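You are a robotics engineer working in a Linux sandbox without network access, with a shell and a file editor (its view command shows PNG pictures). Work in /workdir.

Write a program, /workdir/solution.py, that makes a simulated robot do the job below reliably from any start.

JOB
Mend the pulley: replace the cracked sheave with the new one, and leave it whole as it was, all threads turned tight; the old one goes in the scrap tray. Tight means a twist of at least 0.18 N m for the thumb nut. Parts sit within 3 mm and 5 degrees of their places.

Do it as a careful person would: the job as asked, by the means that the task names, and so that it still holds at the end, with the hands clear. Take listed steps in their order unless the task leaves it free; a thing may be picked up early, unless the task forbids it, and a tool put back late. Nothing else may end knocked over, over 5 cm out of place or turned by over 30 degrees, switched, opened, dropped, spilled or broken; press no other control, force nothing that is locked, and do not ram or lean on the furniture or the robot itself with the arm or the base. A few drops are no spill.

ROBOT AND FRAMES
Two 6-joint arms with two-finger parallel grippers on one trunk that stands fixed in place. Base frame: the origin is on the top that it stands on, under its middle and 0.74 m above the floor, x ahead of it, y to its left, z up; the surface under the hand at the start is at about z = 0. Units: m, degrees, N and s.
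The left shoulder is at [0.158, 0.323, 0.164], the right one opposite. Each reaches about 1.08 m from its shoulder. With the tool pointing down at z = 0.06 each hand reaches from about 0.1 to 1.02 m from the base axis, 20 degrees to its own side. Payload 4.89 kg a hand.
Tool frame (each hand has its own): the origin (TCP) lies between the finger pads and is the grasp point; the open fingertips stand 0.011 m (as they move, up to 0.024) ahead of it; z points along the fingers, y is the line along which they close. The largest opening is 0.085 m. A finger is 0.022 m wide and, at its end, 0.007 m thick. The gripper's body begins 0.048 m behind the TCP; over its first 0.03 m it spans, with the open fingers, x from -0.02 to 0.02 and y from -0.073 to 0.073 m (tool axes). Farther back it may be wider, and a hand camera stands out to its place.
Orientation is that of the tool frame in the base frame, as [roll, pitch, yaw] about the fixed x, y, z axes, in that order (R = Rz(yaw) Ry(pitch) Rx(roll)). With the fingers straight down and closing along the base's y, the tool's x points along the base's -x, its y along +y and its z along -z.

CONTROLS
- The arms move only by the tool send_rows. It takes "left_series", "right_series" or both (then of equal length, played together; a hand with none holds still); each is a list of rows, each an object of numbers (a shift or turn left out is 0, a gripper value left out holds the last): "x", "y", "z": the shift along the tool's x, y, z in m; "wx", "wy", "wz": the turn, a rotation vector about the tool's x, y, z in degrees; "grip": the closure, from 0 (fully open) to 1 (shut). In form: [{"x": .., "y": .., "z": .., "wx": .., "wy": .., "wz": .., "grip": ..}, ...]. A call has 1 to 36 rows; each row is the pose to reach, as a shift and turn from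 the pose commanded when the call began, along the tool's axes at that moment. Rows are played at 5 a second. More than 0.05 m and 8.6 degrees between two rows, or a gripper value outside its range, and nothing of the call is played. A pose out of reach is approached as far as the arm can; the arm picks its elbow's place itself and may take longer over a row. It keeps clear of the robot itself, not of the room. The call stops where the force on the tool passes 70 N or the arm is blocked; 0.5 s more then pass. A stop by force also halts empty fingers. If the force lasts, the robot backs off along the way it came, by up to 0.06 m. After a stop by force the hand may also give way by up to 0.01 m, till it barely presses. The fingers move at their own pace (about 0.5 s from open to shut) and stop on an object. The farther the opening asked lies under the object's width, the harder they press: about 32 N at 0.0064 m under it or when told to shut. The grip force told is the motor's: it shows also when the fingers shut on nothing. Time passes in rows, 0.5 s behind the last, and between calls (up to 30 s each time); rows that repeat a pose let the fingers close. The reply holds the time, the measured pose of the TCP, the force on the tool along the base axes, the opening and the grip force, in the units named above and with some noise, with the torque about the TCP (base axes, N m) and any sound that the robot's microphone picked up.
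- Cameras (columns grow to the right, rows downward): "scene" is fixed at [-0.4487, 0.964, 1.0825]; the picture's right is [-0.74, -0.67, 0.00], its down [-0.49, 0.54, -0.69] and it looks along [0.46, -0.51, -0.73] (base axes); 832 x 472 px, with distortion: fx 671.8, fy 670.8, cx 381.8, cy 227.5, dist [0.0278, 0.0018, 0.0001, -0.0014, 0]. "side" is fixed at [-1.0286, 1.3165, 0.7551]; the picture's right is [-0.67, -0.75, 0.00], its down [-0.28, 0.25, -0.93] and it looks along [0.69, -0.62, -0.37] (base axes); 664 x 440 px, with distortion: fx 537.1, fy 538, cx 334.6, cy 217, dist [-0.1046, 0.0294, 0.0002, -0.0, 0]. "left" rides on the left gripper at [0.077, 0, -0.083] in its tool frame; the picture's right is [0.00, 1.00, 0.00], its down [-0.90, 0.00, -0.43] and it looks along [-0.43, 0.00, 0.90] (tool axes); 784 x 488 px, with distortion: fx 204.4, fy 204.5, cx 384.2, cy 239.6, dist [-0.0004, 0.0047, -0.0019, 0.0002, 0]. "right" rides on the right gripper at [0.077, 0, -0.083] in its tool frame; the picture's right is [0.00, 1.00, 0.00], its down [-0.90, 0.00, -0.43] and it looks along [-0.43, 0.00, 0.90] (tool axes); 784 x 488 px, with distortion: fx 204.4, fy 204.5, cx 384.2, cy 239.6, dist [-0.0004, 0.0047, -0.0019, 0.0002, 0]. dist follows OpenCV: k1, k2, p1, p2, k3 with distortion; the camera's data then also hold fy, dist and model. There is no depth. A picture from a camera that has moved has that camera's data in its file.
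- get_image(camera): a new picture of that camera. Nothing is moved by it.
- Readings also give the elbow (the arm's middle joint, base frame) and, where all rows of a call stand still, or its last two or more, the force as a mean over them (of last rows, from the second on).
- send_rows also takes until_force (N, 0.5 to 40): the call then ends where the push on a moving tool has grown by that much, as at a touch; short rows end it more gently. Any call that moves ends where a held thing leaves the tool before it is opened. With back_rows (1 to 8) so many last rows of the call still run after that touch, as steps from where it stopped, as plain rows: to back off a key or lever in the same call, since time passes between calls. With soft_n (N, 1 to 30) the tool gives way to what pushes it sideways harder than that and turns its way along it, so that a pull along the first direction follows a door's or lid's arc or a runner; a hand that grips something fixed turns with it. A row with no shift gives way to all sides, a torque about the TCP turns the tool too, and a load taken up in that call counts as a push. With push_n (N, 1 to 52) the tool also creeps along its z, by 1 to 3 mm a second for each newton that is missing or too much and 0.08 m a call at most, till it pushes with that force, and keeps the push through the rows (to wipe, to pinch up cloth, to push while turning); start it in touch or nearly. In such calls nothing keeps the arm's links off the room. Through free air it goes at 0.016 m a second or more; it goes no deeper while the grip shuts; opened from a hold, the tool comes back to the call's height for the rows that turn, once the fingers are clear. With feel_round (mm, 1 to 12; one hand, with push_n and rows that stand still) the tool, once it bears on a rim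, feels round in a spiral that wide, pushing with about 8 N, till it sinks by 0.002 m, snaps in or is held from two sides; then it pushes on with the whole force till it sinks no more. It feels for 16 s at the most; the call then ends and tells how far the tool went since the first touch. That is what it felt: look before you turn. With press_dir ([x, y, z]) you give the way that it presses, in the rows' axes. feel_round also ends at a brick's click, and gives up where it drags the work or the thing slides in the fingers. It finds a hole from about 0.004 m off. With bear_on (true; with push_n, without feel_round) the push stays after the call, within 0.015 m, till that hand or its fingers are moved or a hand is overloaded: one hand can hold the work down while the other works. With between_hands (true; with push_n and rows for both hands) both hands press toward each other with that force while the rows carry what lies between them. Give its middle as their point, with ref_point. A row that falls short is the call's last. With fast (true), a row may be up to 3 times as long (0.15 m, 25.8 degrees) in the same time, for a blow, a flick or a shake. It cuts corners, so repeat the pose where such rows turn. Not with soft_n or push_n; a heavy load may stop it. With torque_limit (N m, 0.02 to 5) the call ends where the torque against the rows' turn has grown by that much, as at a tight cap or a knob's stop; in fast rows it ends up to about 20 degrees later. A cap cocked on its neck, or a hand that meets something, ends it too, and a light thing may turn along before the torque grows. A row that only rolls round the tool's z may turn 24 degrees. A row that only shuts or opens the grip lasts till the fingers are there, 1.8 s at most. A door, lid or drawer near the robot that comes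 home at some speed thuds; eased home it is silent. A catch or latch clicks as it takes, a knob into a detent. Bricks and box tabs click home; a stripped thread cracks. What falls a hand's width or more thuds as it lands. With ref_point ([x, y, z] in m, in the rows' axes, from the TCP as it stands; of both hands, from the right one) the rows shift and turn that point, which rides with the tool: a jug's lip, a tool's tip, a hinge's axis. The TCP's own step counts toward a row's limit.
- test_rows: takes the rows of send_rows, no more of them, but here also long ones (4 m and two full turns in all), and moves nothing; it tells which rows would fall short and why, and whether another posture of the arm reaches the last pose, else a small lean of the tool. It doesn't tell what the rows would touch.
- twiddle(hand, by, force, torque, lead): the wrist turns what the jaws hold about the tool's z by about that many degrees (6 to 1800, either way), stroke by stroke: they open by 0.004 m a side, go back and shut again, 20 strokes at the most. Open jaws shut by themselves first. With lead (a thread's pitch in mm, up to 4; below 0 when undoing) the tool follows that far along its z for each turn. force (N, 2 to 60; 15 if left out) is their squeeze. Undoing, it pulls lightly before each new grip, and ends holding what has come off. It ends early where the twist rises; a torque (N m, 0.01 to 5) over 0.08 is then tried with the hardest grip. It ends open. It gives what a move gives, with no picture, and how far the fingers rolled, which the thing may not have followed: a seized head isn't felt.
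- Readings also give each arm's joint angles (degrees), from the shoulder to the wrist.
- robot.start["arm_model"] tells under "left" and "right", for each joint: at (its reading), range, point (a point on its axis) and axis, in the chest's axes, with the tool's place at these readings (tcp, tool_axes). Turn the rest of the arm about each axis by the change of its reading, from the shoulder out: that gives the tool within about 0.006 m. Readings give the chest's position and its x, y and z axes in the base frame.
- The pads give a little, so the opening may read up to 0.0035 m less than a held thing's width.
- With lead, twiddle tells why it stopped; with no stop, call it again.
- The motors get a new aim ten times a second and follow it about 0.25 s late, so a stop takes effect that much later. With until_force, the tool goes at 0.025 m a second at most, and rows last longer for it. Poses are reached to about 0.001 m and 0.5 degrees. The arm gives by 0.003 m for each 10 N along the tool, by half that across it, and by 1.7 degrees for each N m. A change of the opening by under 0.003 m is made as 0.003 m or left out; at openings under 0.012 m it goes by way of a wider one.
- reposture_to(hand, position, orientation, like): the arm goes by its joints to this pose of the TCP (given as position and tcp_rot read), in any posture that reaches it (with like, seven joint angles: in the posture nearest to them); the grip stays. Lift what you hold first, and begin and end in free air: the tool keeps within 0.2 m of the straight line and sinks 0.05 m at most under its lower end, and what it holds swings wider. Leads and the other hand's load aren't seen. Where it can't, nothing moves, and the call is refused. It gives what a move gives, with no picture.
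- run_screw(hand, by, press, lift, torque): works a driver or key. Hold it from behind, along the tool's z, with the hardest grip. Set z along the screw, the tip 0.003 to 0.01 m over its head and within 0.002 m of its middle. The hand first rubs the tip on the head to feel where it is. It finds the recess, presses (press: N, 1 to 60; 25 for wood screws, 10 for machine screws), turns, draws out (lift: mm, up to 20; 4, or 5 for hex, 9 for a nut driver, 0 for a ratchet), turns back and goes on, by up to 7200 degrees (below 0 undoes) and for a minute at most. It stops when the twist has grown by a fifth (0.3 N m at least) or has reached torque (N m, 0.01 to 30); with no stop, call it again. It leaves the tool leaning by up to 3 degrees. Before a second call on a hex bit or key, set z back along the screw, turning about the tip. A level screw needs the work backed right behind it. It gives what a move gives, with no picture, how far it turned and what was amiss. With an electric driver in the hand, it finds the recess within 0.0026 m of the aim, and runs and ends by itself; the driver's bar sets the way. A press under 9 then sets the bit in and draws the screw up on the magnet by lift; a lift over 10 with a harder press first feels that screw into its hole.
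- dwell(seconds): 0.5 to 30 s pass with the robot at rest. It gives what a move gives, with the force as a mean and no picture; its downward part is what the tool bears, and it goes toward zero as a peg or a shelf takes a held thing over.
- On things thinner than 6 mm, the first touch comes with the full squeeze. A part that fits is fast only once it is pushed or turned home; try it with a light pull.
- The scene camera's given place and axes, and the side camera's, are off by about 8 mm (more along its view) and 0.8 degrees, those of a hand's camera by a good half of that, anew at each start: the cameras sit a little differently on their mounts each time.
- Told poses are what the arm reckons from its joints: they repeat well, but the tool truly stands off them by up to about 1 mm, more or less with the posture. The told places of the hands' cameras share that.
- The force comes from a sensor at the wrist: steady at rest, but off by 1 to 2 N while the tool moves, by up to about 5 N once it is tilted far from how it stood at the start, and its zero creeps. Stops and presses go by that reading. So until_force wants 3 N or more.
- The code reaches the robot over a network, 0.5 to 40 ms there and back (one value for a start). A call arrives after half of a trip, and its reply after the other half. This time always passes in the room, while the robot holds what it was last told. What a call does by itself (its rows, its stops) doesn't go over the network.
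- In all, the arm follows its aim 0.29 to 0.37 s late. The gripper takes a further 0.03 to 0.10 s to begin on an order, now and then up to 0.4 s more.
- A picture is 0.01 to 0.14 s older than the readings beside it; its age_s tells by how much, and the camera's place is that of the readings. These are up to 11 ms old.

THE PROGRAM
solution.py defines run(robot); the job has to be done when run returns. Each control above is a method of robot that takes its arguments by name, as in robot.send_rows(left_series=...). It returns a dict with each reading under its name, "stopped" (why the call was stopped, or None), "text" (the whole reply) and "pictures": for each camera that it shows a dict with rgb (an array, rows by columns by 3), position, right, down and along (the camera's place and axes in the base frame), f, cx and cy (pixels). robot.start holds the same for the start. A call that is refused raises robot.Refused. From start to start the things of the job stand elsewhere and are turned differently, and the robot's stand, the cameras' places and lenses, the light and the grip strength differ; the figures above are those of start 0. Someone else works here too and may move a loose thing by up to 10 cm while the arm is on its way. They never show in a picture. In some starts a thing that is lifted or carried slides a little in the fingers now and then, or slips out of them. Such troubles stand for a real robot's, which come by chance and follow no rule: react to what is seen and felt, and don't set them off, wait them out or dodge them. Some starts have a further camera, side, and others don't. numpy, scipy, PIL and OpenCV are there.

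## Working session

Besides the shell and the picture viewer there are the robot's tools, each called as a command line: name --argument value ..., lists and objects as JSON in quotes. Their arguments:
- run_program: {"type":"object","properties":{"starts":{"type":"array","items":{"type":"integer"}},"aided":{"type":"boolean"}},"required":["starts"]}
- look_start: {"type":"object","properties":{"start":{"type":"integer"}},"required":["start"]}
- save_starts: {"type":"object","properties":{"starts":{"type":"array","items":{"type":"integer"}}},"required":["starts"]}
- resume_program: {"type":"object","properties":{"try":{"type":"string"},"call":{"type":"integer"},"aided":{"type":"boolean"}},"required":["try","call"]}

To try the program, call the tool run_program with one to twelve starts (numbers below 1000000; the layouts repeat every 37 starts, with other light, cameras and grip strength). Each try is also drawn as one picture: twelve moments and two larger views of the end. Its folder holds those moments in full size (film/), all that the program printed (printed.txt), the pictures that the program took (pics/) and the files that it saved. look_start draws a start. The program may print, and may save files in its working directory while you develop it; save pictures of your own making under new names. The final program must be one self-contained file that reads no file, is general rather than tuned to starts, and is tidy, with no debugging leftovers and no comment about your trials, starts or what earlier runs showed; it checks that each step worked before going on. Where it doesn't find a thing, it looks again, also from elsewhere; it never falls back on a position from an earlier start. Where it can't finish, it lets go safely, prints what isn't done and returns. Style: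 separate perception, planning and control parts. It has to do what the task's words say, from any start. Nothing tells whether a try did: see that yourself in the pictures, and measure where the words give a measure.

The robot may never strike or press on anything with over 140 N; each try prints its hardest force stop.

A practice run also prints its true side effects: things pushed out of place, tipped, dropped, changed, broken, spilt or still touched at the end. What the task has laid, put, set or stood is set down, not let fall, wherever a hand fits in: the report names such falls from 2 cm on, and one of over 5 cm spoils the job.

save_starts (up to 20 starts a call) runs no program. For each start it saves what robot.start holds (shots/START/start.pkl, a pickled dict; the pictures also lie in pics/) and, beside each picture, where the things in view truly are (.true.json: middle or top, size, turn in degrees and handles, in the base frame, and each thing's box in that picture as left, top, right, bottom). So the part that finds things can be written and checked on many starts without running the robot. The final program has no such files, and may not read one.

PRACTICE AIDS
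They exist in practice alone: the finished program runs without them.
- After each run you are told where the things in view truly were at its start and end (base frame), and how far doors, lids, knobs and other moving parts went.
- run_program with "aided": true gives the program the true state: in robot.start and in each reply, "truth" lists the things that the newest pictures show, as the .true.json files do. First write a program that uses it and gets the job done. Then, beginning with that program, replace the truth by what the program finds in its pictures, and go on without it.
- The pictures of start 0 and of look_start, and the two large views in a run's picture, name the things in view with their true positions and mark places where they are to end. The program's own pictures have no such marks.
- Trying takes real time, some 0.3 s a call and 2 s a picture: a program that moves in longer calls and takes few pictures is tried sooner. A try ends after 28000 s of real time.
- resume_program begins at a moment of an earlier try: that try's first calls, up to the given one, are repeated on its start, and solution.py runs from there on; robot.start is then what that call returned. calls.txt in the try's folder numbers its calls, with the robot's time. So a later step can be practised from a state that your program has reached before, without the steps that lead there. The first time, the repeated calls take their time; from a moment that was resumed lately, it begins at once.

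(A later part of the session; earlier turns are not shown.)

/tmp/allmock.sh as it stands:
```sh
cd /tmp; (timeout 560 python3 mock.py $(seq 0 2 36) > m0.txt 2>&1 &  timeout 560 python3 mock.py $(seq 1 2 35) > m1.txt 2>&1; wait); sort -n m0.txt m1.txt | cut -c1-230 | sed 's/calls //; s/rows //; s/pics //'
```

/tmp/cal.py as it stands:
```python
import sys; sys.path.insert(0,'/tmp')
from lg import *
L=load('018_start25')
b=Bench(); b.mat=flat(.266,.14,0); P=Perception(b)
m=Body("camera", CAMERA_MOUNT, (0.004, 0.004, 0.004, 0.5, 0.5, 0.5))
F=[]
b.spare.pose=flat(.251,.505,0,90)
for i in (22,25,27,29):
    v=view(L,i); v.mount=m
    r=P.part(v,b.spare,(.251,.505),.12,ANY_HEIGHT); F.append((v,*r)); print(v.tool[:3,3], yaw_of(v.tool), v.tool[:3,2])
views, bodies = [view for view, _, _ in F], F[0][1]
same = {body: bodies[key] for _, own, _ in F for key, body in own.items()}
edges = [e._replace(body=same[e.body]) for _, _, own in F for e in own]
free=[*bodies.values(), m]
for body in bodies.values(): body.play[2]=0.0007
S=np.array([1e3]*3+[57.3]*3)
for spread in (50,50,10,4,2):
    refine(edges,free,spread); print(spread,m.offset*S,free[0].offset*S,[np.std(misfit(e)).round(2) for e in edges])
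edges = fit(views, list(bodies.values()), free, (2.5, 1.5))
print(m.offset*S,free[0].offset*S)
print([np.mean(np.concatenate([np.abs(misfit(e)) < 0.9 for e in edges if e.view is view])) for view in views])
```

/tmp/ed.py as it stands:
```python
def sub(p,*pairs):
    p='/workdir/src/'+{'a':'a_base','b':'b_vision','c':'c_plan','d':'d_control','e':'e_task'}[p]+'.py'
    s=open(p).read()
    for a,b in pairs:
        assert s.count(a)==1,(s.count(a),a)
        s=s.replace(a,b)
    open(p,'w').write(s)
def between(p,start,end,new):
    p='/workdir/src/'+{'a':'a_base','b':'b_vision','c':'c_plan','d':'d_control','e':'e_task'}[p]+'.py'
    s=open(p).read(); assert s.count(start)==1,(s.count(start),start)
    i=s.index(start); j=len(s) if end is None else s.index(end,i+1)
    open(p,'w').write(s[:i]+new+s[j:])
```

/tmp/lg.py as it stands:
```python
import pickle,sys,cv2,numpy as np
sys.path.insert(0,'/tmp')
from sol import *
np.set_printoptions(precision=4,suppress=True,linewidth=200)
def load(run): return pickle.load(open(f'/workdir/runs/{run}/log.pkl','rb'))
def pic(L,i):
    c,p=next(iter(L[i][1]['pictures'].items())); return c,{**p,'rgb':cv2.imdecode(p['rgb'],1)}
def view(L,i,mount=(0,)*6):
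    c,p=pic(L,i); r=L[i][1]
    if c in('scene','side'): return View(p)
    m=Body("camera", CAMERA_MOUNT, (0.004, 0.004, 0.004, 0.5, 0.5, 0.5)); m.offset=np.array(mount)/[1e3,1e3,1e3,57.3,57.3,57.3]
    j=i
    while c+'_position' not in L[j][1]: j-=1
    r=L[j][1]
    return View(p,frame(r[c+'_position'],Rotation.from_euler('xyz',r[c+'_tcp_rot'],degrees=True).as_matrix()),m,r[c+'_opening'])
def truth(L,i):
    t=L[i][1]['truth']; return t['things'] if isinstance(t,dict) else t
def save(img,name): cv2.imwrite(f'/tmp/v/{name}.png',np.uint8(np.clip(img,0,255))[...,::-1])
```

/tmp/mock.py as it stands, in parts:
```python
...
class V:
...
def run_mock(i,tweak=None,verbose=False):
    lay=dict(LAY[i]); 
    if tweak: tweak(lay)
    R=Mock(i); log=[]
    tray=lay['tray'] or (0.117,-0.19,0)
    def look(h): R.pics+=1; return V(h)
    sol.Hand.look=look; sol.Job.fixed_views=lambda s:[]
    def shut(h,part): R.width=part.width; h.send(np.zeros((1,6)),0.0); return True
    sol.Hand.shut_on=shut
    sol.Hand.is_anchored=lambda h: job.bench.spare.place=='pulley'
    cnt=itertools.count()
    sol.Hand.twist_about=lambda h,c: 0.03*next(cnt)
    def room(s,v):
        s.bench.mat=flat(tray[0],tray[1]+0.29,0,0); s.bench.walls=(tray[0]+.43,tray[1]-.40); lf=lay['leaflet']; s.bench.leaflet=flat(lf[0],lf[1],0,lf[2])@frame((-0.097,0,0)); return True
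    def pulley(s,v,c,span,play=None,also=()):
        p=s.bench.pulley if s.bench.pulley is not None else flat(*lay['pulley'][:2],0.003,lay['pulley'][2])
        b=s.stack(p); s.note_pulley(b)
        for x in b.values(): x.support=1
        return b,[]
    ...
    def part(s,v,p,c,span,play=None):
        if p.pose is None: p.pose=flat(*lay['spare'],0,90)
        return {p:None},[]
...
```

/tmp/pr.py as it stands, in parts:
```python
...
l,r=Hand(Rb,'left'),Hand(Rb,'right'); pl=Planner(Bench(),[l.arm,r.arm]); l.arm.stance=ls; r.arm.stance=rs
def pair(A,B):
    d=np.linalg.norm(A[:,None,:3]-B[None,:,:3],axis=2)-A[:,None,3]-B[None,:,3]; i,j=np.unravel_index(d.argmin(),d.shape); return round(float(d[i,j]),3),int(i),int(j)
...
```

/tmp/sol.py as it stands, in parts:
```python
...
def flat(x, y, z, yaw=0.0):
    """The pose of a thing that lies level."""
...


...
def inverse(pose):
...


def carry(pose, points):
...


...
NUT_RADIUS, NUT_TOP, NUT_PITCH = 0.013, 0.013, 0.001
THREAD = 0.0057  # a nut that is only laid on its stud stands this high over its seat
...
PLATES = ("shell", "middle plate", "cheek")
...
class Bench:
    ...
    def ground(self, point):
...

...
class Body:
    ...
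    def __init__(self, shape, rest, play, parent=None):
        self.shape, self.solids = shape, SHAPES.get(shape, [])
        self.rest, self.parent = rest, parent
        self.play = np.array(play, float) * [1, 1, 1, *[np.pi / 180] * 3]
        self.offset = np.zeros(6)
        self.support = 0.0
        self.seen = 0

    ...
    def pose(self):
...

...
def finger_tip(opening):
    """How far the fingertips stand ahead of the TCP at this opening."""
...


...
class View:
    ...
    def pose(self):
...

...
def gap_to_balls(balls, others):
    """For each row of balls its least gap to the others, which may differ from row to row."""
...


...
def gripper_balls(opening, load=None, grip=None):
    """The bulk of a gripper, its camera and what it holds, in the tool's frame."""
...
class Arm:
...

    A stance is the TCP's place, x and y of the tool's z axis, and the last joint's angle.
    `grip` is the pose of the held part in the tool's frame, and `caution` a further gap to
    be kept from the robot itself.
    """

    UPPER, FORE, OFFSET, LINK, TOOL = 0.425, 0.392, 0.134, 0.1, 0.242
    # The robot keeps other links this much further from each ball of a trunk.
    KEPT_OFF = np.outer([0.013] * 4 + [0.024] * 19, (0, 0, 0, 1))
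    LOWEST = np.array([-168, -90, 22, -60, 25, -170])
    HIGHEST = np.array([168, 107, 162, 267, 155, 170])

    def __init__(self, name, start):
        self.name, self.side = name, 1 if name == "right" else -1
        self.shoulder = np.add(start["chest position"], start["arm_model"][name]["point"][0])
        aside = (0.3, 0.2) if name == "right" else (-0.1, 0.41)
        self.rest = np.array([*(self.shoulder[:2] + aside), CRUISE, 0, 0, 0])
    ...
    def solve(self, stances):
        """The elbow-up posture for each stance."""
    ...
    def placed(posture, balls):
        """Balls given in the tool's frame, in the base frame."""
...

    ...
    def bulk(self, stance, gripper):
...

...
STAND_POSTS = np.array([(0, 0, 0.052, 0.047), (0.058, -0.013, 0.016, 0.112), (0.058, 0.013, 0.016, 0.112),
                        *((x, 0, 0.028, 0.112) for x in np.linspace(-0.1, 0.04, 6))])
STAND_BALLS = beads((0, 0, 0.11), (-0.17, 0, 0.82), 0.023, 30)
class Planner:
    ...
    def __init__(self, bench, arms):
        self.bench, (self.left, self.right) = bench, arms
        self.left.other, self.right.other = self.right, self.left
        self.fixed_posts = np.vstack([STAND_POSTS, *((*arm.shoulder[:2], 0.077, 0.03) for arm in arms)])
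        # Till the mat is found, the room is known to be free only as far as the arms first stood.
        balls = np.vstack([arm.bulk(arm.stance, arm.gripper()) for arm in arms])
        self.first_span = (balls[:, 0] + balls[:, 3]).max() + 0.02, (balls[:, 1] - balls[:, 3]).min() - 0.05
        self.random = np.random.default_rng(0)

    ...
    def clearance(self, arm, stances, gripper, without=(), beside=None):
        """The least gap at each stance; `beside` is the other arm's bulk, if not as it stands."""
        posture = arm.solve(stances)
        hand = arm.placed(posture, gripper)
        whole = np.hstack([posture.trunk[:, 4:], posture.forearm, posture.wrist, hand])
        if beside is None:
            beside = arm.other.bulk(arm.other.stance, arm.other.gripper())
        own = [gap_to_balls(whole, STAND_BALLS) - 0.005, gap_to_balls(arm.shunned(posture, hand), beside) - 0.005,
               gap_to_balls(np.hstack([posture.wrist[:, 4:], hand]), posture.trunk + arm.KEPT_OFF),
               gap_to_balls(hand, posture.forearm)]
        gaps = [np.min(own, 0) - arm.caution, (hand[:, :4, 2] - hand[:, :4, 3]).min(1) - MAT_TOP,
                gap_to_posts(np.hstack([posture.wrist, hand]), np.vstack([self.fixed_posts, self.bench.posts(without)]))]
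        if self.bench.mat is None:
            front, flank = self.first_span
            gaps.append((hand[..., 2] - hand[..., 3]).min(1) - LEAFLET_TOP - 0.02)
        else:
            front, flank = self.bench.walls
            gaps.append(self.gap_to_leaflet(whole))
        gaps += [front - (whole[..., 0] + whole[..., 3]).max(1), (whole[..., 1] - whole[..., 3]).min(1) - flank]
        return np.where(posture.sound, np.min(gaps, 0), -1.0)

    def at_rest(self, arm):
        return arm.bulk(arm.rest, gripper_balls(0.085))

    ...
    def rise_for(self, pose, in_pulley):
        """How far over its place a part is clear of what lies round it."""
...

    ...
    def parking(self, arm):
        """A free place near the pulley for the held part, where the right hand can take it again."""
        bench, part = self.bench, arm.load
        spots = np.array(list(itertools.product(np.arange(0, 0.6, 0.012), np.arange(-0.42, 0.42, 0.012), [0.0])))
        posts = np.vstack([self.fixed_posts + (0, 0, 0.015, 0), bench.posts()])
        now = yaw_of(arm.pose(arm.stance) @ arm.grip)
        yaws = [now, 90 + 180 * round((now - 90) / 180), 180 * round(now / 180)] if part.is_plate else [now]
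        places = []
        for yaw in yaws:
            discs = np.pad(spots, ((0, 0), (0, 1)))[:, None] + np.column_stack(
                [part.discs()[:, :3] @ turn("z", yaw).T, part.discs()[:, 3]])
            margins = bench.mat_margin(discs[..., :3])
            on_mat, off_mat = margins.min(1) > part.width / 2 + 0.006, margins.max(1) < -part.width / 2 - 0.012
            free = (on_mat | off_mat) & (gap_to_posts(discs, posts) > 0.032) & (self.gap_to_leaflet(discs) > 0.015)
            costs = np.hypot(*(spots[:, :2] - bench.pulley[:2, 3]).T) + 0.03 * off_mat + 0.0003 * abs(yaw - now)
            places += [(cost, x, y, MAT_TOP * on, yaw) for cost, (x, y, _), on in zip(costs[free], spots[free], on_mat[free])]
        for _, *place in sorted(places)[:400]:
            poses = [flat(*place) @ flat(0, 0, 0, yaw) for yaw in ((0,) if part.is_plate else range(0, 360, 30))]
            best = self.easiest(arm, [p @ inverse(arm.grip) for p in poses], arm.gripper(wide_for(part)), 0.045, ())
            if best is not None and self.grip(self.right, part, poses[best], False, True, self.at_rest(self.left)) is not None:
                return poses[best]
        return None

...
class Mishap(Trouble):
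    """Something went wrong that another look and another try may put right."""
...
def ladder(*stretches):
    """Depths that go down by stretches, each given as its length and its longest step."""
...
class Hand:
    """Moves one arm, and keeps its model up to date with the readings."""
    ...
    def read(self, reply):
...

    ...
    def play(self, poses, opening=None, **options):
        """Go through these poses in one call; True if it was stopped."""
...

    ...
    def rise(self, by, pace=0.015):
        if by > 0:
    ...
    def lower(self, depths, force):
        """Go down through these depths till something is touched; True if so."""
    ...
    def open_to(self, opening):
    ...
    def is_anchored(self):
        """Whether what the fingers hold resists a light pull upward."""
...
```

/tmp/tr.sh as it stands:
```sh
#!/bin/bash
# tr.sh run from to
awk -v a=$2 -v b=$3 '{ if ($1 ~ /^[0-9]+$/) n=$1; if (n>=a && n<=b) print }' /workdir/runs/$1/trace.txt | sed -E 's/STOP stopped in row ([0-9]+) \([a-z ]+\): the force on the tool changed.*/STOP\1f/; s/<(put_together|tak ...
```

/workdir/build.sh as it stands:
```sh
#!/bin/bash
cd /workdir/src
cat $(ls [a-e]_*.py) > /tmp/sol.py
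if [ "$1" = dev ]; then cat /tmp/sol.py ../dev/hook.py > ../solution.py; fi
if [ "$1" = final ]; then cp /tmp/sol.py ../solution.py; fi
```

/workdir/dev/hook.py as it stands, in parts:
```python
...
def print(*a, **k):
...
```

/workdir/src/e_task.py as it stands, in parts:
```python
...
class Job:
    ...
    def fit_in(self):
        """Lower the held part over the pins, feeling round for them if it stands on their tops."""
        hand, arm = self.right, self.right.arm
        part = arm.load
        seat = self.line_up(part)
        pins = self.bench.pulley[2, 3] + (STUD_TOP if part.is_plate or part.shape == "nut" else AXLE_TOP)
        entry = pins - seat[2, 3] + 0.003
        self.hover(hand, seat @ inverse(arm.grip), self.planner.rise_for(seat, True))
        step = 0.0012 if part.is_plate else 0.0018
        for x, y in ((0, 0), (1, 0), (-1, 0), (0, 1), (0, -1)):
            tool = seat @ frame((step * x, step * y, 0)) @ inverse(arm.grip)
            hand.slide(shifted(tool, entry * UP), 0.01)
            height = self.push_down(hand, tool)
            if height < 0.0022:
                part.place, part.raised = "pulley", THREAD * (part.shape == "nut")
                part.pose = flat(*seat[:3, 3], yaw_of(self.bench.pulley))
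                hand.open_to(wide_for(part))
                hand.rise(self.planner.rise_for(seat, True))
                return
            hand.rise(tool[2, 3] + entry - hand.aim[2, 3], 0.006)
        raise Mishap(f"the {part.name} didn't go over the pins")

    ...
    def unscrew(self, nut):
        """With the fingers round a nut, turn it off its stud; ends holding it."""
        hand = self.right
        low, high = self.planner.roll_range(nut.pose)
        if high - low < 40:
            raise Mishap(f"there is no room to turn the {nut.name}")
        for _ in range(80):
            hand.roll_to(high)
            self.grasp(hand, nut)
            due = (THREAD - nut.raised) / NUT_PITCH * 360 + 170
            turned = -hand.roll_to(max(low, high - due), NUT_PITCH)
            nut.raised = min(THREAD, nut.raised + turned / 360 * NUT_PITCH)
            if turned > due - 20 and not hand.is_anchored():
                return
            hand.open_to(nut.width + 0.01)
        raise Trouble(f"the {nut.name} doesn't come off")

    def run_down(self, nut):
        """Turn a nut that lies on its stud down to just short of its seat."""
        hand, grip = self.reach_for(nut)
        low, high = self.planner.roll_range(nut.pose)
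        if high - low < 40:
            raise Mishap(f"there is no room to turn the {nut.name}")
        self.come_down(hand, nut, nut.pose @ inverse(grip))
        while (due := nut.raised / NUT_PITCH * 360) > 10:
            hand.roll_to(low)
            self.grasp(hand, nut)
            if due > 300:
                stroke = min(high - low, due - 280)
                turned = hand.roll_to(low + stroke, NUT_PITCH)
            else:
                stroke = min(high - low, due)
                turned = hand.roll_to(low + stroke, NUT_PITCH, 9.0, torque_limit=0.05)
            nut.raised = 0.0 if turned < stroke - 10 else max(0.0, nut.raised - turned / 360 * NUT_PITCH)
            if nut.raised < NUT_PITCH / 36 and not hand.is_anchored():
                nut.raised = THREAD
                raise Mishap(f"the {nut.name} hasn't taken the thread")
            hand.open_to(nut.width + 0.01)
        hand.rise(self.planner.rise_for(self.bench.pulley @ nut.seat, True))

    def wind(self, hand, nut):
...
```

```bash
cd /tmp && cat > pr4.py <<'EOF'
from pr import *
col=l.arm.shoulder
G=gripper_balls(0.085); R=[]
for name,op,s,meta,k in D:
    if k!='hit': continue
    a=(l if name=='left' else r).arm; p=a.solve(s); H=a.placed(p,G)[0]
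    T=p.trunk[0] if name=='left' else l.arm.solve(ls).trunk[0]
    d,i,j=pair(H,T)
    if j<2 and i>3:
        c=carry(inverse(p.tool[0]),(col[0],col[1],s[2]))
        R.append((meta[1],round(meta[0]),name[0],meta[2],round(np.degrees(np.arctan2(abs(c[1]),c[0]))),round(d*1000),4+(i-4)%6,round(np.hypot(*(s[:2]-col[:2]))*1000)))
R.sort()
for z in (0.025,0.045,0.07,0.1): print(z,' | '.join('%d%s t%d a%d g%d r%d'%(x[1],x[2],x[3],x[4],x[5],x[7]) for x in R if x[0]==z))
EOF
python3 pr4.py
```

```text
0.025 -144r t0 a93 g28 r166 | -140r t15 a108 g36 r166 | -135r t-45 a110 g35 r187 | -134r t15 a107 g39 r169 | -126r t0 a52 g26 r148 | -125r t0 a89 g37 r175 | -123r t0 a76 g39 r175 | -120r t15 a76 g38 r178 | -118r t-45 a91 g39 r175 | -117r t-15 a64 g36 r160 | -117r t30 a55 g35 r181 | -116r t0 a61 g34 r163 | -115r t0 a112 g39 r172 | -103r t0 a71 g41 r175 | -102r t15 a92 g35 r172 | -98r t-30 a122 g32 r178 | -97r t-45 a70 g32 r142 | -76r t-15 a103 g29 r169 | -74r t-15 a104 g32 r172 | -68r t-15 a121 g34 r172 | -61r t30 a133 g34 r130 | -44r t-15 a62 g21 r142 | -43r t0 a56 g20 r145 | -42r t0 a119 g37 r166 | -41r t30 a92 g36 r172 | -22l t-45 a44 g33 r124 | 16l t-45 a52 g33 r130 | 42l t-45 a37 g33 r118 | 128l t-45 a45 g30 r121 | 165l t-45 a64 g32 r136
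0.045 -175l t30 a149 g36 r127 | -147l t45 a165 g41 r118 | -142r t0 a72 g24 r160 | -138l t45 a160 g38 r118 | -134r t0 a129 g28 r151 | -131r t30 a55 g14 r160 | -126r t45 a68 g35 r187 | -124r t0 a72 g27 r163 | -123l t45 a178 g35 r103 | -121r t15 a58 g33 r172 | -110r t-15 a88 g31 r169 | -109r t0 a107 g30 r166 | -107r t-15 a136 g23 r154 | -107r t15 a132 g34 r142 | -99r t15 a108 g20 r148 | -98r t-15 a106 g30 r172 | -97l t30 a133 g39 r142 | -97r t-30 a75 g23 r148 | -95r t-45 a92 g26 r163 | -91l t45 a118 g36 r145 | -91r t-45 a118 g25 r178 | -84r t-45 a98 g34 r175 | -83r t0 a59 g23 r151 | -82r t30 a140 g35 r133 | -79r t0 a75 g20 r157 | -78r t-30 a127 g26 r172 | -75r t-15 a136 g23 r154 | -68r t0 a83 g24 r163 | -65r t-30 a67 g34 r151 | -62r t0 a58 g23 r151 | -57r t30 a132 g36 r139 | -49l t45 a115 g37 r148 | -47r t15 a65 g28 r169 | -45l t30 a144 g38 r133 | -29l t30 a149 g39 r130 | -25l t45 a107 g30 r145 | -25l t45 a111 g32 r145 | -11l t30 a138 g28 r127 | -9r t30 a93 g22 r157 | -6r t45 a103 g24 r145 | -3l t-45 a37 g24 r115 | 13l t45 a176 g29 r97 | 21l t45 a167 g32 r106 | 44l t-45 a51 g31 r133 | 53l t-45 a40 g28 r121 | 58l t45 a120 g31 r139 | 76l t30 a134 g37 r139 | 78l t-45 a33 g38 r127 | 81l t-45 a55 g37 r142 | 102l t-45 a79 g34 r157 | 118l t-45 a51 g28 r130 | 141l t-45 a55 g40 r145 | 141l t-45 a69 g38 r151 | 141l t45 a112 g38 r151
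0.07 -130r t30 a84 g15 r154 | -103l t45 a149 g36 r124 | -96r t-30 a85 g21 r154 | -95l t45 a154 g39 r124 | -89r t45 a136 g32 r130 | -85r t15 a91 g11 r148 | -82r t45 a116 g30 r142 | -68r t-30 a99 g14 r154 | -59l t45 a140 g26 r121 | -59l t45 a144 g26 r118 | -56r t-45 a64 g36 r148 | -48r t30 a102 g26 r154 | -45r t30 a118 g35 r148 | -41r t30 a84 g15 r154 | -39l t45 a154 g28 r112 | -30r t-45 a50 g37 r139 | -30r t-45 a65 g32 r145 | -12r t45 a131 g25 r127 | 4l t45 a139 g28 r124 | 11l t-45 a58 g34 r142 | 17l t45 a153 g27 r112 | 34l t45 a149 g35 r124 | 44l t45 a166 g35 r112 | 63l t45 a134 g31 r130 | 92l t45 a157 g38 r121 | 99l t45 a171 g35 r109 | 123l t45 a137 g30 r127 | 124l t-45 a42 g31 r127 | 124l t45 a166 g24 r100 | 129l t45 a144 g32 r124 | 142l t-45 a81 g29 r154 | 146l t45 a118 g37 r148
0.1 48l t-45 a72 g11 r127 | 55l t45 a106 g13 r130 | 73l t-45 a48 g15 r115 | 102l t-45 a72 g11 r127
```

```bash
cd /tmp && python3 - <<'EOF'
from ed import *
sub('c',
('''    KEPT_OFF = np.outer([0.013] * 4 + [0.024] * 19, (0, 0, 0, 1))''','''    KEPT_OFF = np.outer([0.016] * 4 + [0.024] * 19, (0, 0, 0, 1))'''),
('''        self.fixed_posts = np.vstack([STAND_POSTS, *((*arm.shoulder[:2], 0.077, 0.03) for arm in arms)])
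''','''        self.fixed_posts = np.vstack([STAND_POSTS, *((*arm.shoulder[:2], 0.077, 0.03) for arm in arms)])
        # The robot keeps each hand, reckoned as wide open, out of these balls round the arms' feet.
        self.feet = np.array([(*arm.shoulder[:2], z, radius) for arm in arms for z, radius in ((0.02, 0.091), (0.064, 0.101))])
        self.open_hand = gripper_balls(0.085)
'''),
('''               gap_to_balls(hand, posture.forearm)]''','''               gap_to_balls(hand, posture.forearm), gap_to_balls(arm.placed(posture, self.open_hand), self.feet)]'''),
('''return arm.bulk(arm.rest, gripper_balls(0.085))''','''return arm.bulk(arm.rest, self.open_hand)'''),
('''sorted(places)[:400]:''','''sorted(places):'''),
)
sub('a',('''        self.offset = np.zeros(6)
        self.support''','''        if self.solids and shape not in PLATES:
            self.play[5] = 1e-6  # the turn of a round thing about its axis can't be seen
        self.offset = np.zeros(6)
        self.support'''))
EOF
cd /workdir && ./build.sh && cd /tmp && python3 cal.py | tail -2 && cat > pr5.py <<'EOF'
from pr import *
pl.bench.mat=flat(1,1,0); pl.bench.leaflet=flat(2,0,0); pl.bench.walls=(2,-2)
for kind in('hit','free'):
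  for nm in ('left','right'):
    c=np.array([pl.clearance((l if name=='left' else r).arm,s,gripper_balls(op))[0] for name,op,s,meta,k in D if k==kind and name==nm])*1000
    if len(c): print(kind,nm,len(c),np.percentile(c,[0,10,25,50,75,90,95,100]).round(1))
for name,op,s,meta,k in D:
    a=(l if name=='left' else r).arm
    c=pl.clearance(a,s,gripper_balls(op))[0]
    if k=='hit' and c>.003:
        p=a.solve(s); H=a.placed(p,gripper_balls(.085))[0]; T=p.trunk[0] if name=='left' else l.arm.solve(ls).trunk[0]
        print(name,round(c*1000),np.round(meta,2),pair(H,T),pair(p.wrist[0],T),pair(np.vstack([p.trunk[0],p.forearm[0],p.wrist[0],H]),STAND_BALLS))
EOF
python3 pr5.py
```

```text
[-0.6064 -1.6887  8.9097  0.1411 -0.036  -0.0503] [ 0.0733 -1.6542  0.252   0.0015  0.     -0.    ]
[np.float64(0.9433962264150944), np.float64(0.9528301886792453), np.float64(1.0), np.float64(1.0)]
hit left 123 [-19.9 -11.3  -7.   -2.3   1.4   3.4   4.    6.1]
hit right 91 [-19.4 -14.   -9.1  -4.4  -0.4   1.8   4.2   6.4]
free left 16 [-29.  -23.7 -19.7 -17.  -15.7 -12.4 -12.  -11.9]
free right 63 [-22.9 -16.3 -12.9 -11.1 -10.3  -8.6  -7.3  -4.3]
left 3 [ 44.03   0.1  -45.    40.74] (0.023, 5, 6) (0.07, 12, 5) (0.218, 22, 17)
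left 5 [141.01   0.04 -45.    95.37] (0.04, 8, 0) (0.074, 4, 10) (0.335, 1, 0)
left 4 [-50.74   0.07  30.   133.36] (0.025, 10, 6) (0.047, 12, 6) (0.187, 7, 2)
right 4 [-118.24    0.02  -45.    333.82] (0.039, 11, 0) (0.082, 12, 1) (0.062, 19, 15)
right 4 [-121.25    0.04   15.    296.1 ] (0.033, 10, 1) (0.044, 11, 3) (0.034, 19, 15)
right 4 [-134.      0.02   15.    117.98] (0.039, 5, 0) (0.071, 12, 2) (0.059, 19, 16)
left 3 [63.24  0.1   0.   43.82] (0.022, 4, 7) (0.053, 0, 3) (0.149, 22, 11)
left 5 [-35.23   0.04  30.   132.41] (0.03, 10, 6) (0.04, 0, 3) (0.185, 7, 2)
left 4 [128.64   0.1  -30.   113.03] (0.023, 2, 3) (0.065, 12, 5) (0.335, 1, 0)
left 3 [140.73   0.04  45.   260.73] (0.038, 12, 0) (0.056, 4, 10) (0.335, 1, 0)
right 4 [-123.39    0.02    0.    312.46] (0.039, 10, 1) (0.065, 11, 3) (0.057, 19, 16)
left 4 [ 88.99   0.1  -15.    48.54] (0.022, 4, 6) (0.062, 12, 6) (0.221, 22, 12)
left 4 [-97.19   0.04  30.    39.64] (0.039, 12, 0) (0.035, 4, 10) (0.128, 42, 7)
right 5 [-114.74    0.02    0.    132.94] (0.039, 4, 1) (0.062, 11, 3) (0.061, 19, 16)
left 5 [ 23.15   0.1  -15.   345.84] (0.022, 4, 6) (0.062, 12, 6) (0.03, 19, 14)
left 3 [ 25.66   0.04 -30.   346.04] (0.031, 2, 2) (0.037, 4, 10) (0.135, 19, 17)
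left 3 [-45.43   0.04  30.   102.29] (0.038, 12, 0) (0.039, 4, 10) (0.197, 7, 2)
left 4 [-95.08   0.07  45.    65.88] (0.039, 12, 0) (0.082, 12, 5) (0.059, 42, 6)
left 4 [-28.84   0.04  30.   123.67] (0.039, 12, 0) (0.041, 4, 10) (0.185, 7, 2)
left 5 [113.07   0.07  30.   277.79] (0.024, 10, 6) (0.051, 12, 5) (0.332, 22, 14)
left 6 [-147.27    0.04   45.     22.  ] (0.041, 12, 0) (0.078, 12, 5) (0.195, 34, 7)
right 6 [-103.34    0.02    0.    186.12] (0.041, 4, 1) (0.065, 11, 3) (0.068, 19, 16)
```

```bash
cd /workdir && bash /tmp/tr.sh 018_start28 168 186 200; bash /tmp/tr.sh 018_start36 177 196 200; cd /tmp; python3 - <<'EOF'
from lg import *
for run,a,b in (('018_start28',160,190),('018_start36',170,200)):
    L=load(run)
    for i in range(a,b):
        if L[i][0]=='get_image': print(run,i,[(np.round(t['centre'],3),t['yaw']) for t in truth(L,i) if t['name']=='sheave'])
EOF
```

```text
168 r open_to<set_down<scrap<scrap_old_sheave 1 t323 [0.2332,-0.2252,0.0263] q7 -12.4 F [0.18,0.47,0.32] Tz 0.01 op 0.0607  
169 r go<slide<rise<set_down 4 t325 [0.2324,-0.2254,0.0765] q7 -12.4 F [0.6,-0.1,-0.1] Tz -0.03 op 0.0607  
170 r go<travel<hover<reach_for 6 t327 [0.1557,-0.0241,0.0694] q7 -10.0 F [-0.1,-0.3,-0.5] Tz -0.01 op 0.0701  
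171 PIC right look<see_part<reach_for<take
    sightings new sheave [(0.946,0.157,-0.024,67.485),(0.573,0.201,0.072,67.485),(0.406,0.211,0.096,67.485)]
    part [ 0.1568 -0.0236  0.0029 64.5303] sheav 0.91/151 e(-0.2 -0.6 -0.1)
172 r go<slide<come_down<take 1 t328 [0.1565,-0.0233,0.0694] q7 -7.2 F [-0.1,0.9,-0.1] Tz -0.01 op 0.0701  
173 r lower<come_down<take 12 t331 [0.1565,-0.0233,0.0253] q7 -7.3 F [0.1,-0.6,0.3] Tz 0.01 op 0.0701  
174 r shut_on<grasp<take 1 t332 [0.1564,-0.0234,0.0267] q7 -7.6 F [-0.97,-0.93,3.58] Tz 0.01 op 0.0  
## Mishap: the fingers didn't shut on the new sheave.
175 r open_to<back_off 1 t333 [0.1564,-0.0235,0.0272] q7 -7.6 F [-0.58,0.18,0.94] Tz 0.01 op 0.012  
176 r come_up<back_off 1 t334 [0.1561,-0.0236,0.0351] q7 -7.6 F [1.0,-0.7,-0.2] Tz -0.02 op 0.012  
177 r come_up<back_off 1 t335 [0.1562,-0.0239,0.0453] q7 -7.6 F [0.1,-0.4,0.3] Tz -0.04 op 0.012  
178 r come_up<back_off 1 t336 [0.1563,-0.0236,0.055] q7 -7.6 F [0.1,-0.2,0.2] Tz -0.02 op 0.012  
179 r come_up<back_off 1 t336 [0.1562,-0.0239,0.0656] q7 -7.6 F [-0.1,1.0,-0.4] Tz -0.02 op 0.012  
180 r go<travel<hover<reach_for 1 t337 [0.1577,-0.0235,0.0699] q7 -7.3 F [-0.5,0.1,0.3] Tz -0.03 op 0.0703  
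181 PIC right look<see_part<reach_for<take
    sightings new sheave [(0.946,0.177,-0.084,64.53),(0.541,0.199,0.07,64.53),(0.422,0.211,0.094,64.53)]
    part [ 0.1775 -0.0836  0.0029 67.1396] sheav 0.94/158 e(-0.5 -0.6 -0.1)
182 r go<travel<hover<reach_for 2 t339 [0.1772,-0.0828,0.0697] q7 -8.5 F [0.1,-0.3,0.7] Tz 0.0 op 0.0703  
183 PIC right look<see_part<reach_for<take
    sightings new sheave [(0.95,0.177,-0.084,67.14),(0.5,0.241,-0.008,67.14),(0.471,0.269,-0.188,67.14)]
    part [ 0.1783 -0.0839  0.0029 64.9602] sheav 0.90/152 e(0.3 -0.9 -0.1)
184 r go<slide<come_down<take 1 t339 [0.1787,-0.0842,0.0696] q7 -6.6 F [0.0,0.6,-0.3] Tz 0.0 op 0.0703  
185 r lower<come_down<take 12 t342 [0.1788,-0.0839,0.0252] q7 -6.6 F [0.3,-0.1,0.7] Tz 0.01 op 0.0703  
186 r shut_on<grasp<take 1 t344 [0.1788,-0.0838,0.0253] q7 -6.7 F [-0.03,-0.04,0.73] Tz -0.02 op 0.052  
177 r go<travel<hover<reach_for 7 t356 [0.1277,0.0633,0.1062] q7 -32.5 F [-0.6,0.2,0.2] Tz -0.02 op 0.0699  
178 r go<travel<hover<reach_for 3 t357 [0.1088,0.1798,0.0991] q7 -37.6 F [-1.0,0.1,0.8] Tz -0.02 op 0.0699  
179 r go<travel<hover<reach_for 1 t358 [0.1078,0.1802,0.0698] q7 -37.3 F [-0.1,1.1,0.5] Tz -0.02 op 0.0699  
180 PIC right look<see_part<reach_for<take
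    sightings new sheave [(0.945,0.108,0.18,0.1),(0.482,0.196,0.17,0.1)]
    part [0.108  0.1799 0.0031 0.1056] sheav 0.94/157 e(0.0 -0.1 0.1)
181 r go<slide<come_down<take 1 t359 [0.1087,0.1807,0.0696] q7 -37.4 F [0.1,1.2,1.5] Tz -0.03 op 0.0699  
182 r lower<come_down<take 12 t362 [0.1081,0.1804,0.0253] q7 -37.3 F [0.1,0.5,1.6] Tz -0.01 op 0.0699  
183 r shut_on<grasp<take 1 t364 [0.1084,0.1805,0.0273] q7 -37.4 F [-0.74,-0.69,5.87] Tz -0.02 op 0.0  
## Mishap: the fingers didn't shut on the new sheave.
184 r open_to<back_off 1 t365 [0.1086,0.1806,0.0278] q7 -37.4 F [0.17,0.92,2.72] Tz -0.03 op 0.0116  
185 r come_up<back_off 1 t366 [0.1082,0.1804,0.0351] q7 -37.4 F [-0.8,0.9,0.2] Tz -0.04 op 0.012  
186 r come_up<back_off 1 t367 [0.1082,0.1802,0.0449] q7 -37.4 F [-0.3,0.3,0.6] Tz -0.03 op 0.012  
187 r come_up<back_off 1 t368 [0.108,0.1801,0.0548] q7 -37.4 F [-1.0,0.7,0.5] Tz -0.02 op 0.012  
188 r come_up<back_off 1 t369 [0.108,0.1799,0.0649] q7 -37.4 F [0.0,0.3,0.7] Tz -0.03 op 0.012  
189 r go<travel<hover<reach_for 1 t370 [0.1081,0.1802,0.0704] q7 -37.4 F [-0.1,0.2,0.3] Tz -0.03 op 0.0699  
190 PIC right look<see_part<reach_for<take
    sightings new sheave [(0.64,0.128,0.242,0.106),(0.474,0.196,0.17,0.106)]
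    part [0.1281 0.2418 0.0034 0.4202] sheav 0.86/93 e(1.1 -0.2 0.4)
191 r go<travel<hover<reach_for 2 t371 [0.1277,0.2417,0.0701] q7 -38.0 F [-0.1,0.7,0.6] Tz -0.02 op 0.0699  
192 PIC right look<see_part<reach_for<take
    sightings new sheave [(0.941,0.128,0.242,0.42),(0.484,0.216,0.178,0.42),(0.363,0.018,0.142,0.42)]
    part [0.1278 0.2417 0.0033 0.4268] sheav 0.91/158 e(0.8 -0.3 0.3)
193 r go<slide<come_down<take 1 t372 [0.1277,0.2416,0.0702] q7 -38.0 F [-0.3,0.5,0.6] Tz -0.03 op 0.0699  
194 r lower<come_down<take 12 t375 [0.1277,0.2416,0.0257] q7 -38.0 F [0.4,1.1,1.5] Tz -0.02 op 0.0699  
195 r shut_on<grasp<take 1 t377 [0.1276,0.2416,0.026] q7 -38.1 F [-0.27,0.63,1.82] Tz -0.03 op 0.0512  
196 r go<slide<rise<take 6 t379 [0.1278,0.2413,0.07] q7 -38.1 F [0.1,1.1,0.5] Tz -0.03 op 0.0512  
018_start28 165 [(array([ 0.157, -0.023,  0.01 ]), 52.0), (array([0.06 , 0.157, 0.007]), -32.0)]
018_start28 171 [(array([ 0.157, -0.023,  0.01 ]), 52.0), (array([0.06 , 0.157, 0.007]), -32.0)]
018_start28 181 [(array([ 0.178, -0.083,  0.01 ]), 56.0), (array([0.06 , 0.157, 0.007]), -32.0)]
018_start28 183 [(array([ 0.178, -0.083,  0.01 ]), 56.0), (array([0.06 , 0.157, 0.007]), -32.0)]
018_start28 189 [(array([0.136, 0.036, 0.1  ]), 119.0), (array([0.06 , 0.157, 0.007]), -32.0)]
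018_start36 172 [(array([0.108, 0.18 , 0.01 ]), -5.0), (array([0.228, 0.012, 0.01 ]), -109.0)]
018_start36 180 [(array([0.108, 0.18 , 0.01 ]), -5.0)]
018_start36 190 [(array([0.127, 0.242, 0.01 ]), -1.0)]
018_start36 192 [(array([0.127, 0.242, 0.01 ]), -1.0)]
018_start36 198 [(array([0.127, 0.199, 0.099]), -41.0), (array([0.228, 0.012, 0.01 ]), -109.0)]
```

```bash
cd /tmp && python3 - <<'EOF'
from ed import *
sub('e',
('''            if height < 0.0022:
                part.place''','''            if height < min(0.0045, (pins - seat[2, 3]) / 2):
                part.place'''),
('''/ NUT_PITCH * 360 + 170''','''/ NUT_PITCH * 360 + 300'''),
('''            if nut.raised < NUT_PITCH / 36 and not hand.is_anchored():
                nut.raised = THREAD
                raise Mishap(f"the {nut.name} hasn't taken the thread")
            hand.open_to(nut.width + 0.01)
        hand.rise(self.planner.rise_for(self.bench.pulley @ nut.seat, True))
''','''            hand.open_to(nut.width + 0.01)
        if self.feel_height(nut) > 0.6 * THREAD:
            nut.raised = THREAD
            raise Mishap(f"the {nut.name} hasn't taken the thread")
        hand.rise(0.015)

    def feel_height(self, nut):
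        """From where the fingers stand round a nut, feel with their tips how far it is over its seat."""
        hand, opening = self.right, 0.013
        level = self.bench.ground(self.bench.pulley[:2, 3]) + nut.seat[2, 3] + NUT_TOP + finger_tip(opening)
        hand.rise(level + THREAD + 0.004 - hand.aim[2, 3])
        hand.open_to(opening)
        hand.lower(ladder((THREAD + 0.007, 0.0013)), 4.0)
        return hand.pose[2, 3] - level
'''))
s=open('/tmp/mock.py').read()
s=s.replace("sol.Hand.is_anchored=lambda h: job.bench.spare.place=='pulley'","sol.Hand.is_anchored=lambda h: False")
open('/tmp/mock.py','w').write(s)
EOF
cd /workdir && ./build.sh && bash /tmp/allmock.sh
```

```text
0 ok 371 2465 37 cpu 14 | l:new(35) 12, r:fir 8, r:sec 13, r:out 26, r:upp 33, r:mid 37 
1 ok 350 2198 34 cpu 6 | SLIDE [ 0.015 -0.   ] 0 True, r:fir 9, r:sec 10, r:out 24, r:upp 16, r:mid 34 
2 ok 331 2087 32 cpu 5 | r:fir 8, r:sec 8, r:out 14, r:upp 16, r:mid 29 
3 ok 343 2150 33 cpu 4 | r:new(35) 9, r:fir 8, r:sec 10, r:out 15, r:upp 14, r:mid 20 
4 ok 343 2182 33 cpu 5 | r:new(35) 11, r:fir 8, r:sec 8, r:out 16, r:upp 11, r:mid 24 
5 ok 354 2259 37 cpu 6 | l:new(25) 9, r:fir 8, r:sec 10, r:out 16, r:upp 17, r:mid 16 
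6 ok 357 2279 37 cpu 7 | l:new(15) 9, r:fir 8, r:sec 10, r:out 18, r:upp 13, r:mid 26 
7 ok 342 2155 33 cpu 5 | r:new(35) 9, r:fir 8, r:sec 10, r:out 13, r:upp 15, r:mid 20 
8 ok 343 2180 33 cpu 5 | r:new(15) 9, r:fir 9, r:sec 10, r:out 12, r:upp 15, r:mid 20 
9 ok 331 2068 32 cpu 5 | r:fir 8, r:sec 8, r:out 14, r:upp 10, r:mid 19 
10 ok 343 2134 33 cpu 5 | r:new(15) 9, r:fir 7, r:sec 9, r:out 15, r:upp 13, r:mid 18 
11 ok 338 2121 33 cpu 4 | r:new(15) 9, r:fir 9, r:sec 10, r:out 15, r:upp 17, r:mid 22 
12 ok 346 2168 33 cpu 6 | r:new(15) 9, r:fir 8, r:sec 9, r:out 16, r:upp 17, r:mid 27 
13 ok 358 2287 37 cpu 7 | l:new(25) 11, r:fir 8, r:sec 8, r:out 18, r:upp 14, r:mid 28 
14 ok 339 2123 33 cpu 5 | r:new(15) 9, r:fir 8, r:sec 9, r:out 18, r:upp 17, r:mid 19 
15 ok 363 2238 36 cpu 13 | SLIDE [-0. -0.] 30 True, r:fir 8, r:sec 8, r:out 16, r:upp 31, r:mid 40, SLIDE [0. 0.] -30 True 
16 ok 342 2146 33 cpu 5 | r:new(35) 9, r:fir 8, r:sec 10, r:out 15, r:upp 15, r:mid 20 
17 ok 348 2183 33 cpu 5 | r:new(45) 9, r:fir 8, r:sec 10, r:out 16, r:upp 16, r:mid 18 
18 ok 331 2104 32 cpu 5 | r:fir 8, r:sec 8, r:out 17, r:upp 11, r:mid 26 
19 ok 345 2124 33 cpu 5 | r:new(15) 9, r:fir 7, r:sec 9, r:out 15, r:upp 15, r:mid 18 
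20 ok 346 2134 33 cpu 5 | r:new(15) 9, r:fir 8, r:sec 9, r:out 16, r:upp 13, r:mid 20 
21 ok 341 2171 33 cpu 5 | r:new(15) 10, r:fir 8, r:sec 9, r:out 18, r:upp 21, r:mid 28 
22 ok 382 2483 41 cpu 9 | l:new(25) 10, SLIDE [0.03 0.06] -0 True, r:fir 9, r:sec 12, r:out 29, r:upp 16, r:mid 41, SLIDE [-0.03 -0.06] -0 True 
23 ok 344 2127 33 cpu 5 | r:new(15) 9, r:fir 8, r:sec 9, r:out 16, r:upp 17, r:mid 21 
24 ok 342 2143 33 cpu 5 | r:new(25) 9, r:fir 10, r:sec 11, r:out 17, r:upp 16, r:mid 20 
25 ok 353 2248 37 cpu 6 | l:new(15) 9, r:fir 10, r:sec 10, r:out 18, r:upp 19, r:mid 23 
26 ok 346 2184 33 cpu 5 | r:new(15) 9, r:fir 8, r:sec 9, r:out 16, r:upp 15, r:mid 16 
27 ok 343 2175 33 cpu 5 | r:new(35) 9, r:fir 8, r:sec 9, r:out 20, r:upp 13, r:mid 22 
28 ok 349 2170 33 cpu 6 | r:new(15) 9, r:fir 8, r:sec 9, r:out 15, r:upp 14, r:mid 20 
29 ok 342 2215 33 cpu 5 | r:new(45) 9, r:fir 8, r:sec 10, r:out 17, r:upp 18, r:mid 27 
30 ok 372 2528 37 cpu 17 | l:new(25) 10, r:fir 8, r:sec 10, r:out 34, r:upp 14, r:mid 43 
31 ok 345 2150 33 cpu 4 | r:new(15) 11, r:fir 7, r:sec 8, r:out 16, r:upp 16, r:mid 19 
32 ok 355 2271 37 cpu 6 | l:new(25) 9, r:fir 7, r:sec 10, r:out 14, r:upp 17, r:mid 19 
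33 ok 340 2129 33 cpu 4 | r:new(15) 9, r:fir 9, r:sec 10, r:out 17, r:upp 13, r:mid 21 
34 ok 343 2215 33 cpu 5 | r:new(15) 9, r:fir 10, r:sec 10, r:out 17, r:upp 15, r:mid 17 
35 ok 335 2092 32 cpu 5 | r:fir 8, r:sec 8, r:out 14, r:upp 11, r:mid 15 
36 ok 357 2319 37 cpu 7 | l:new(25) 9, r:fir 9, r:sec 10, r:out 19, r:upp 15, r:mid 29 
```

```bash
cd /workdir && ./build.sh dev
```

```text
(no output)
```

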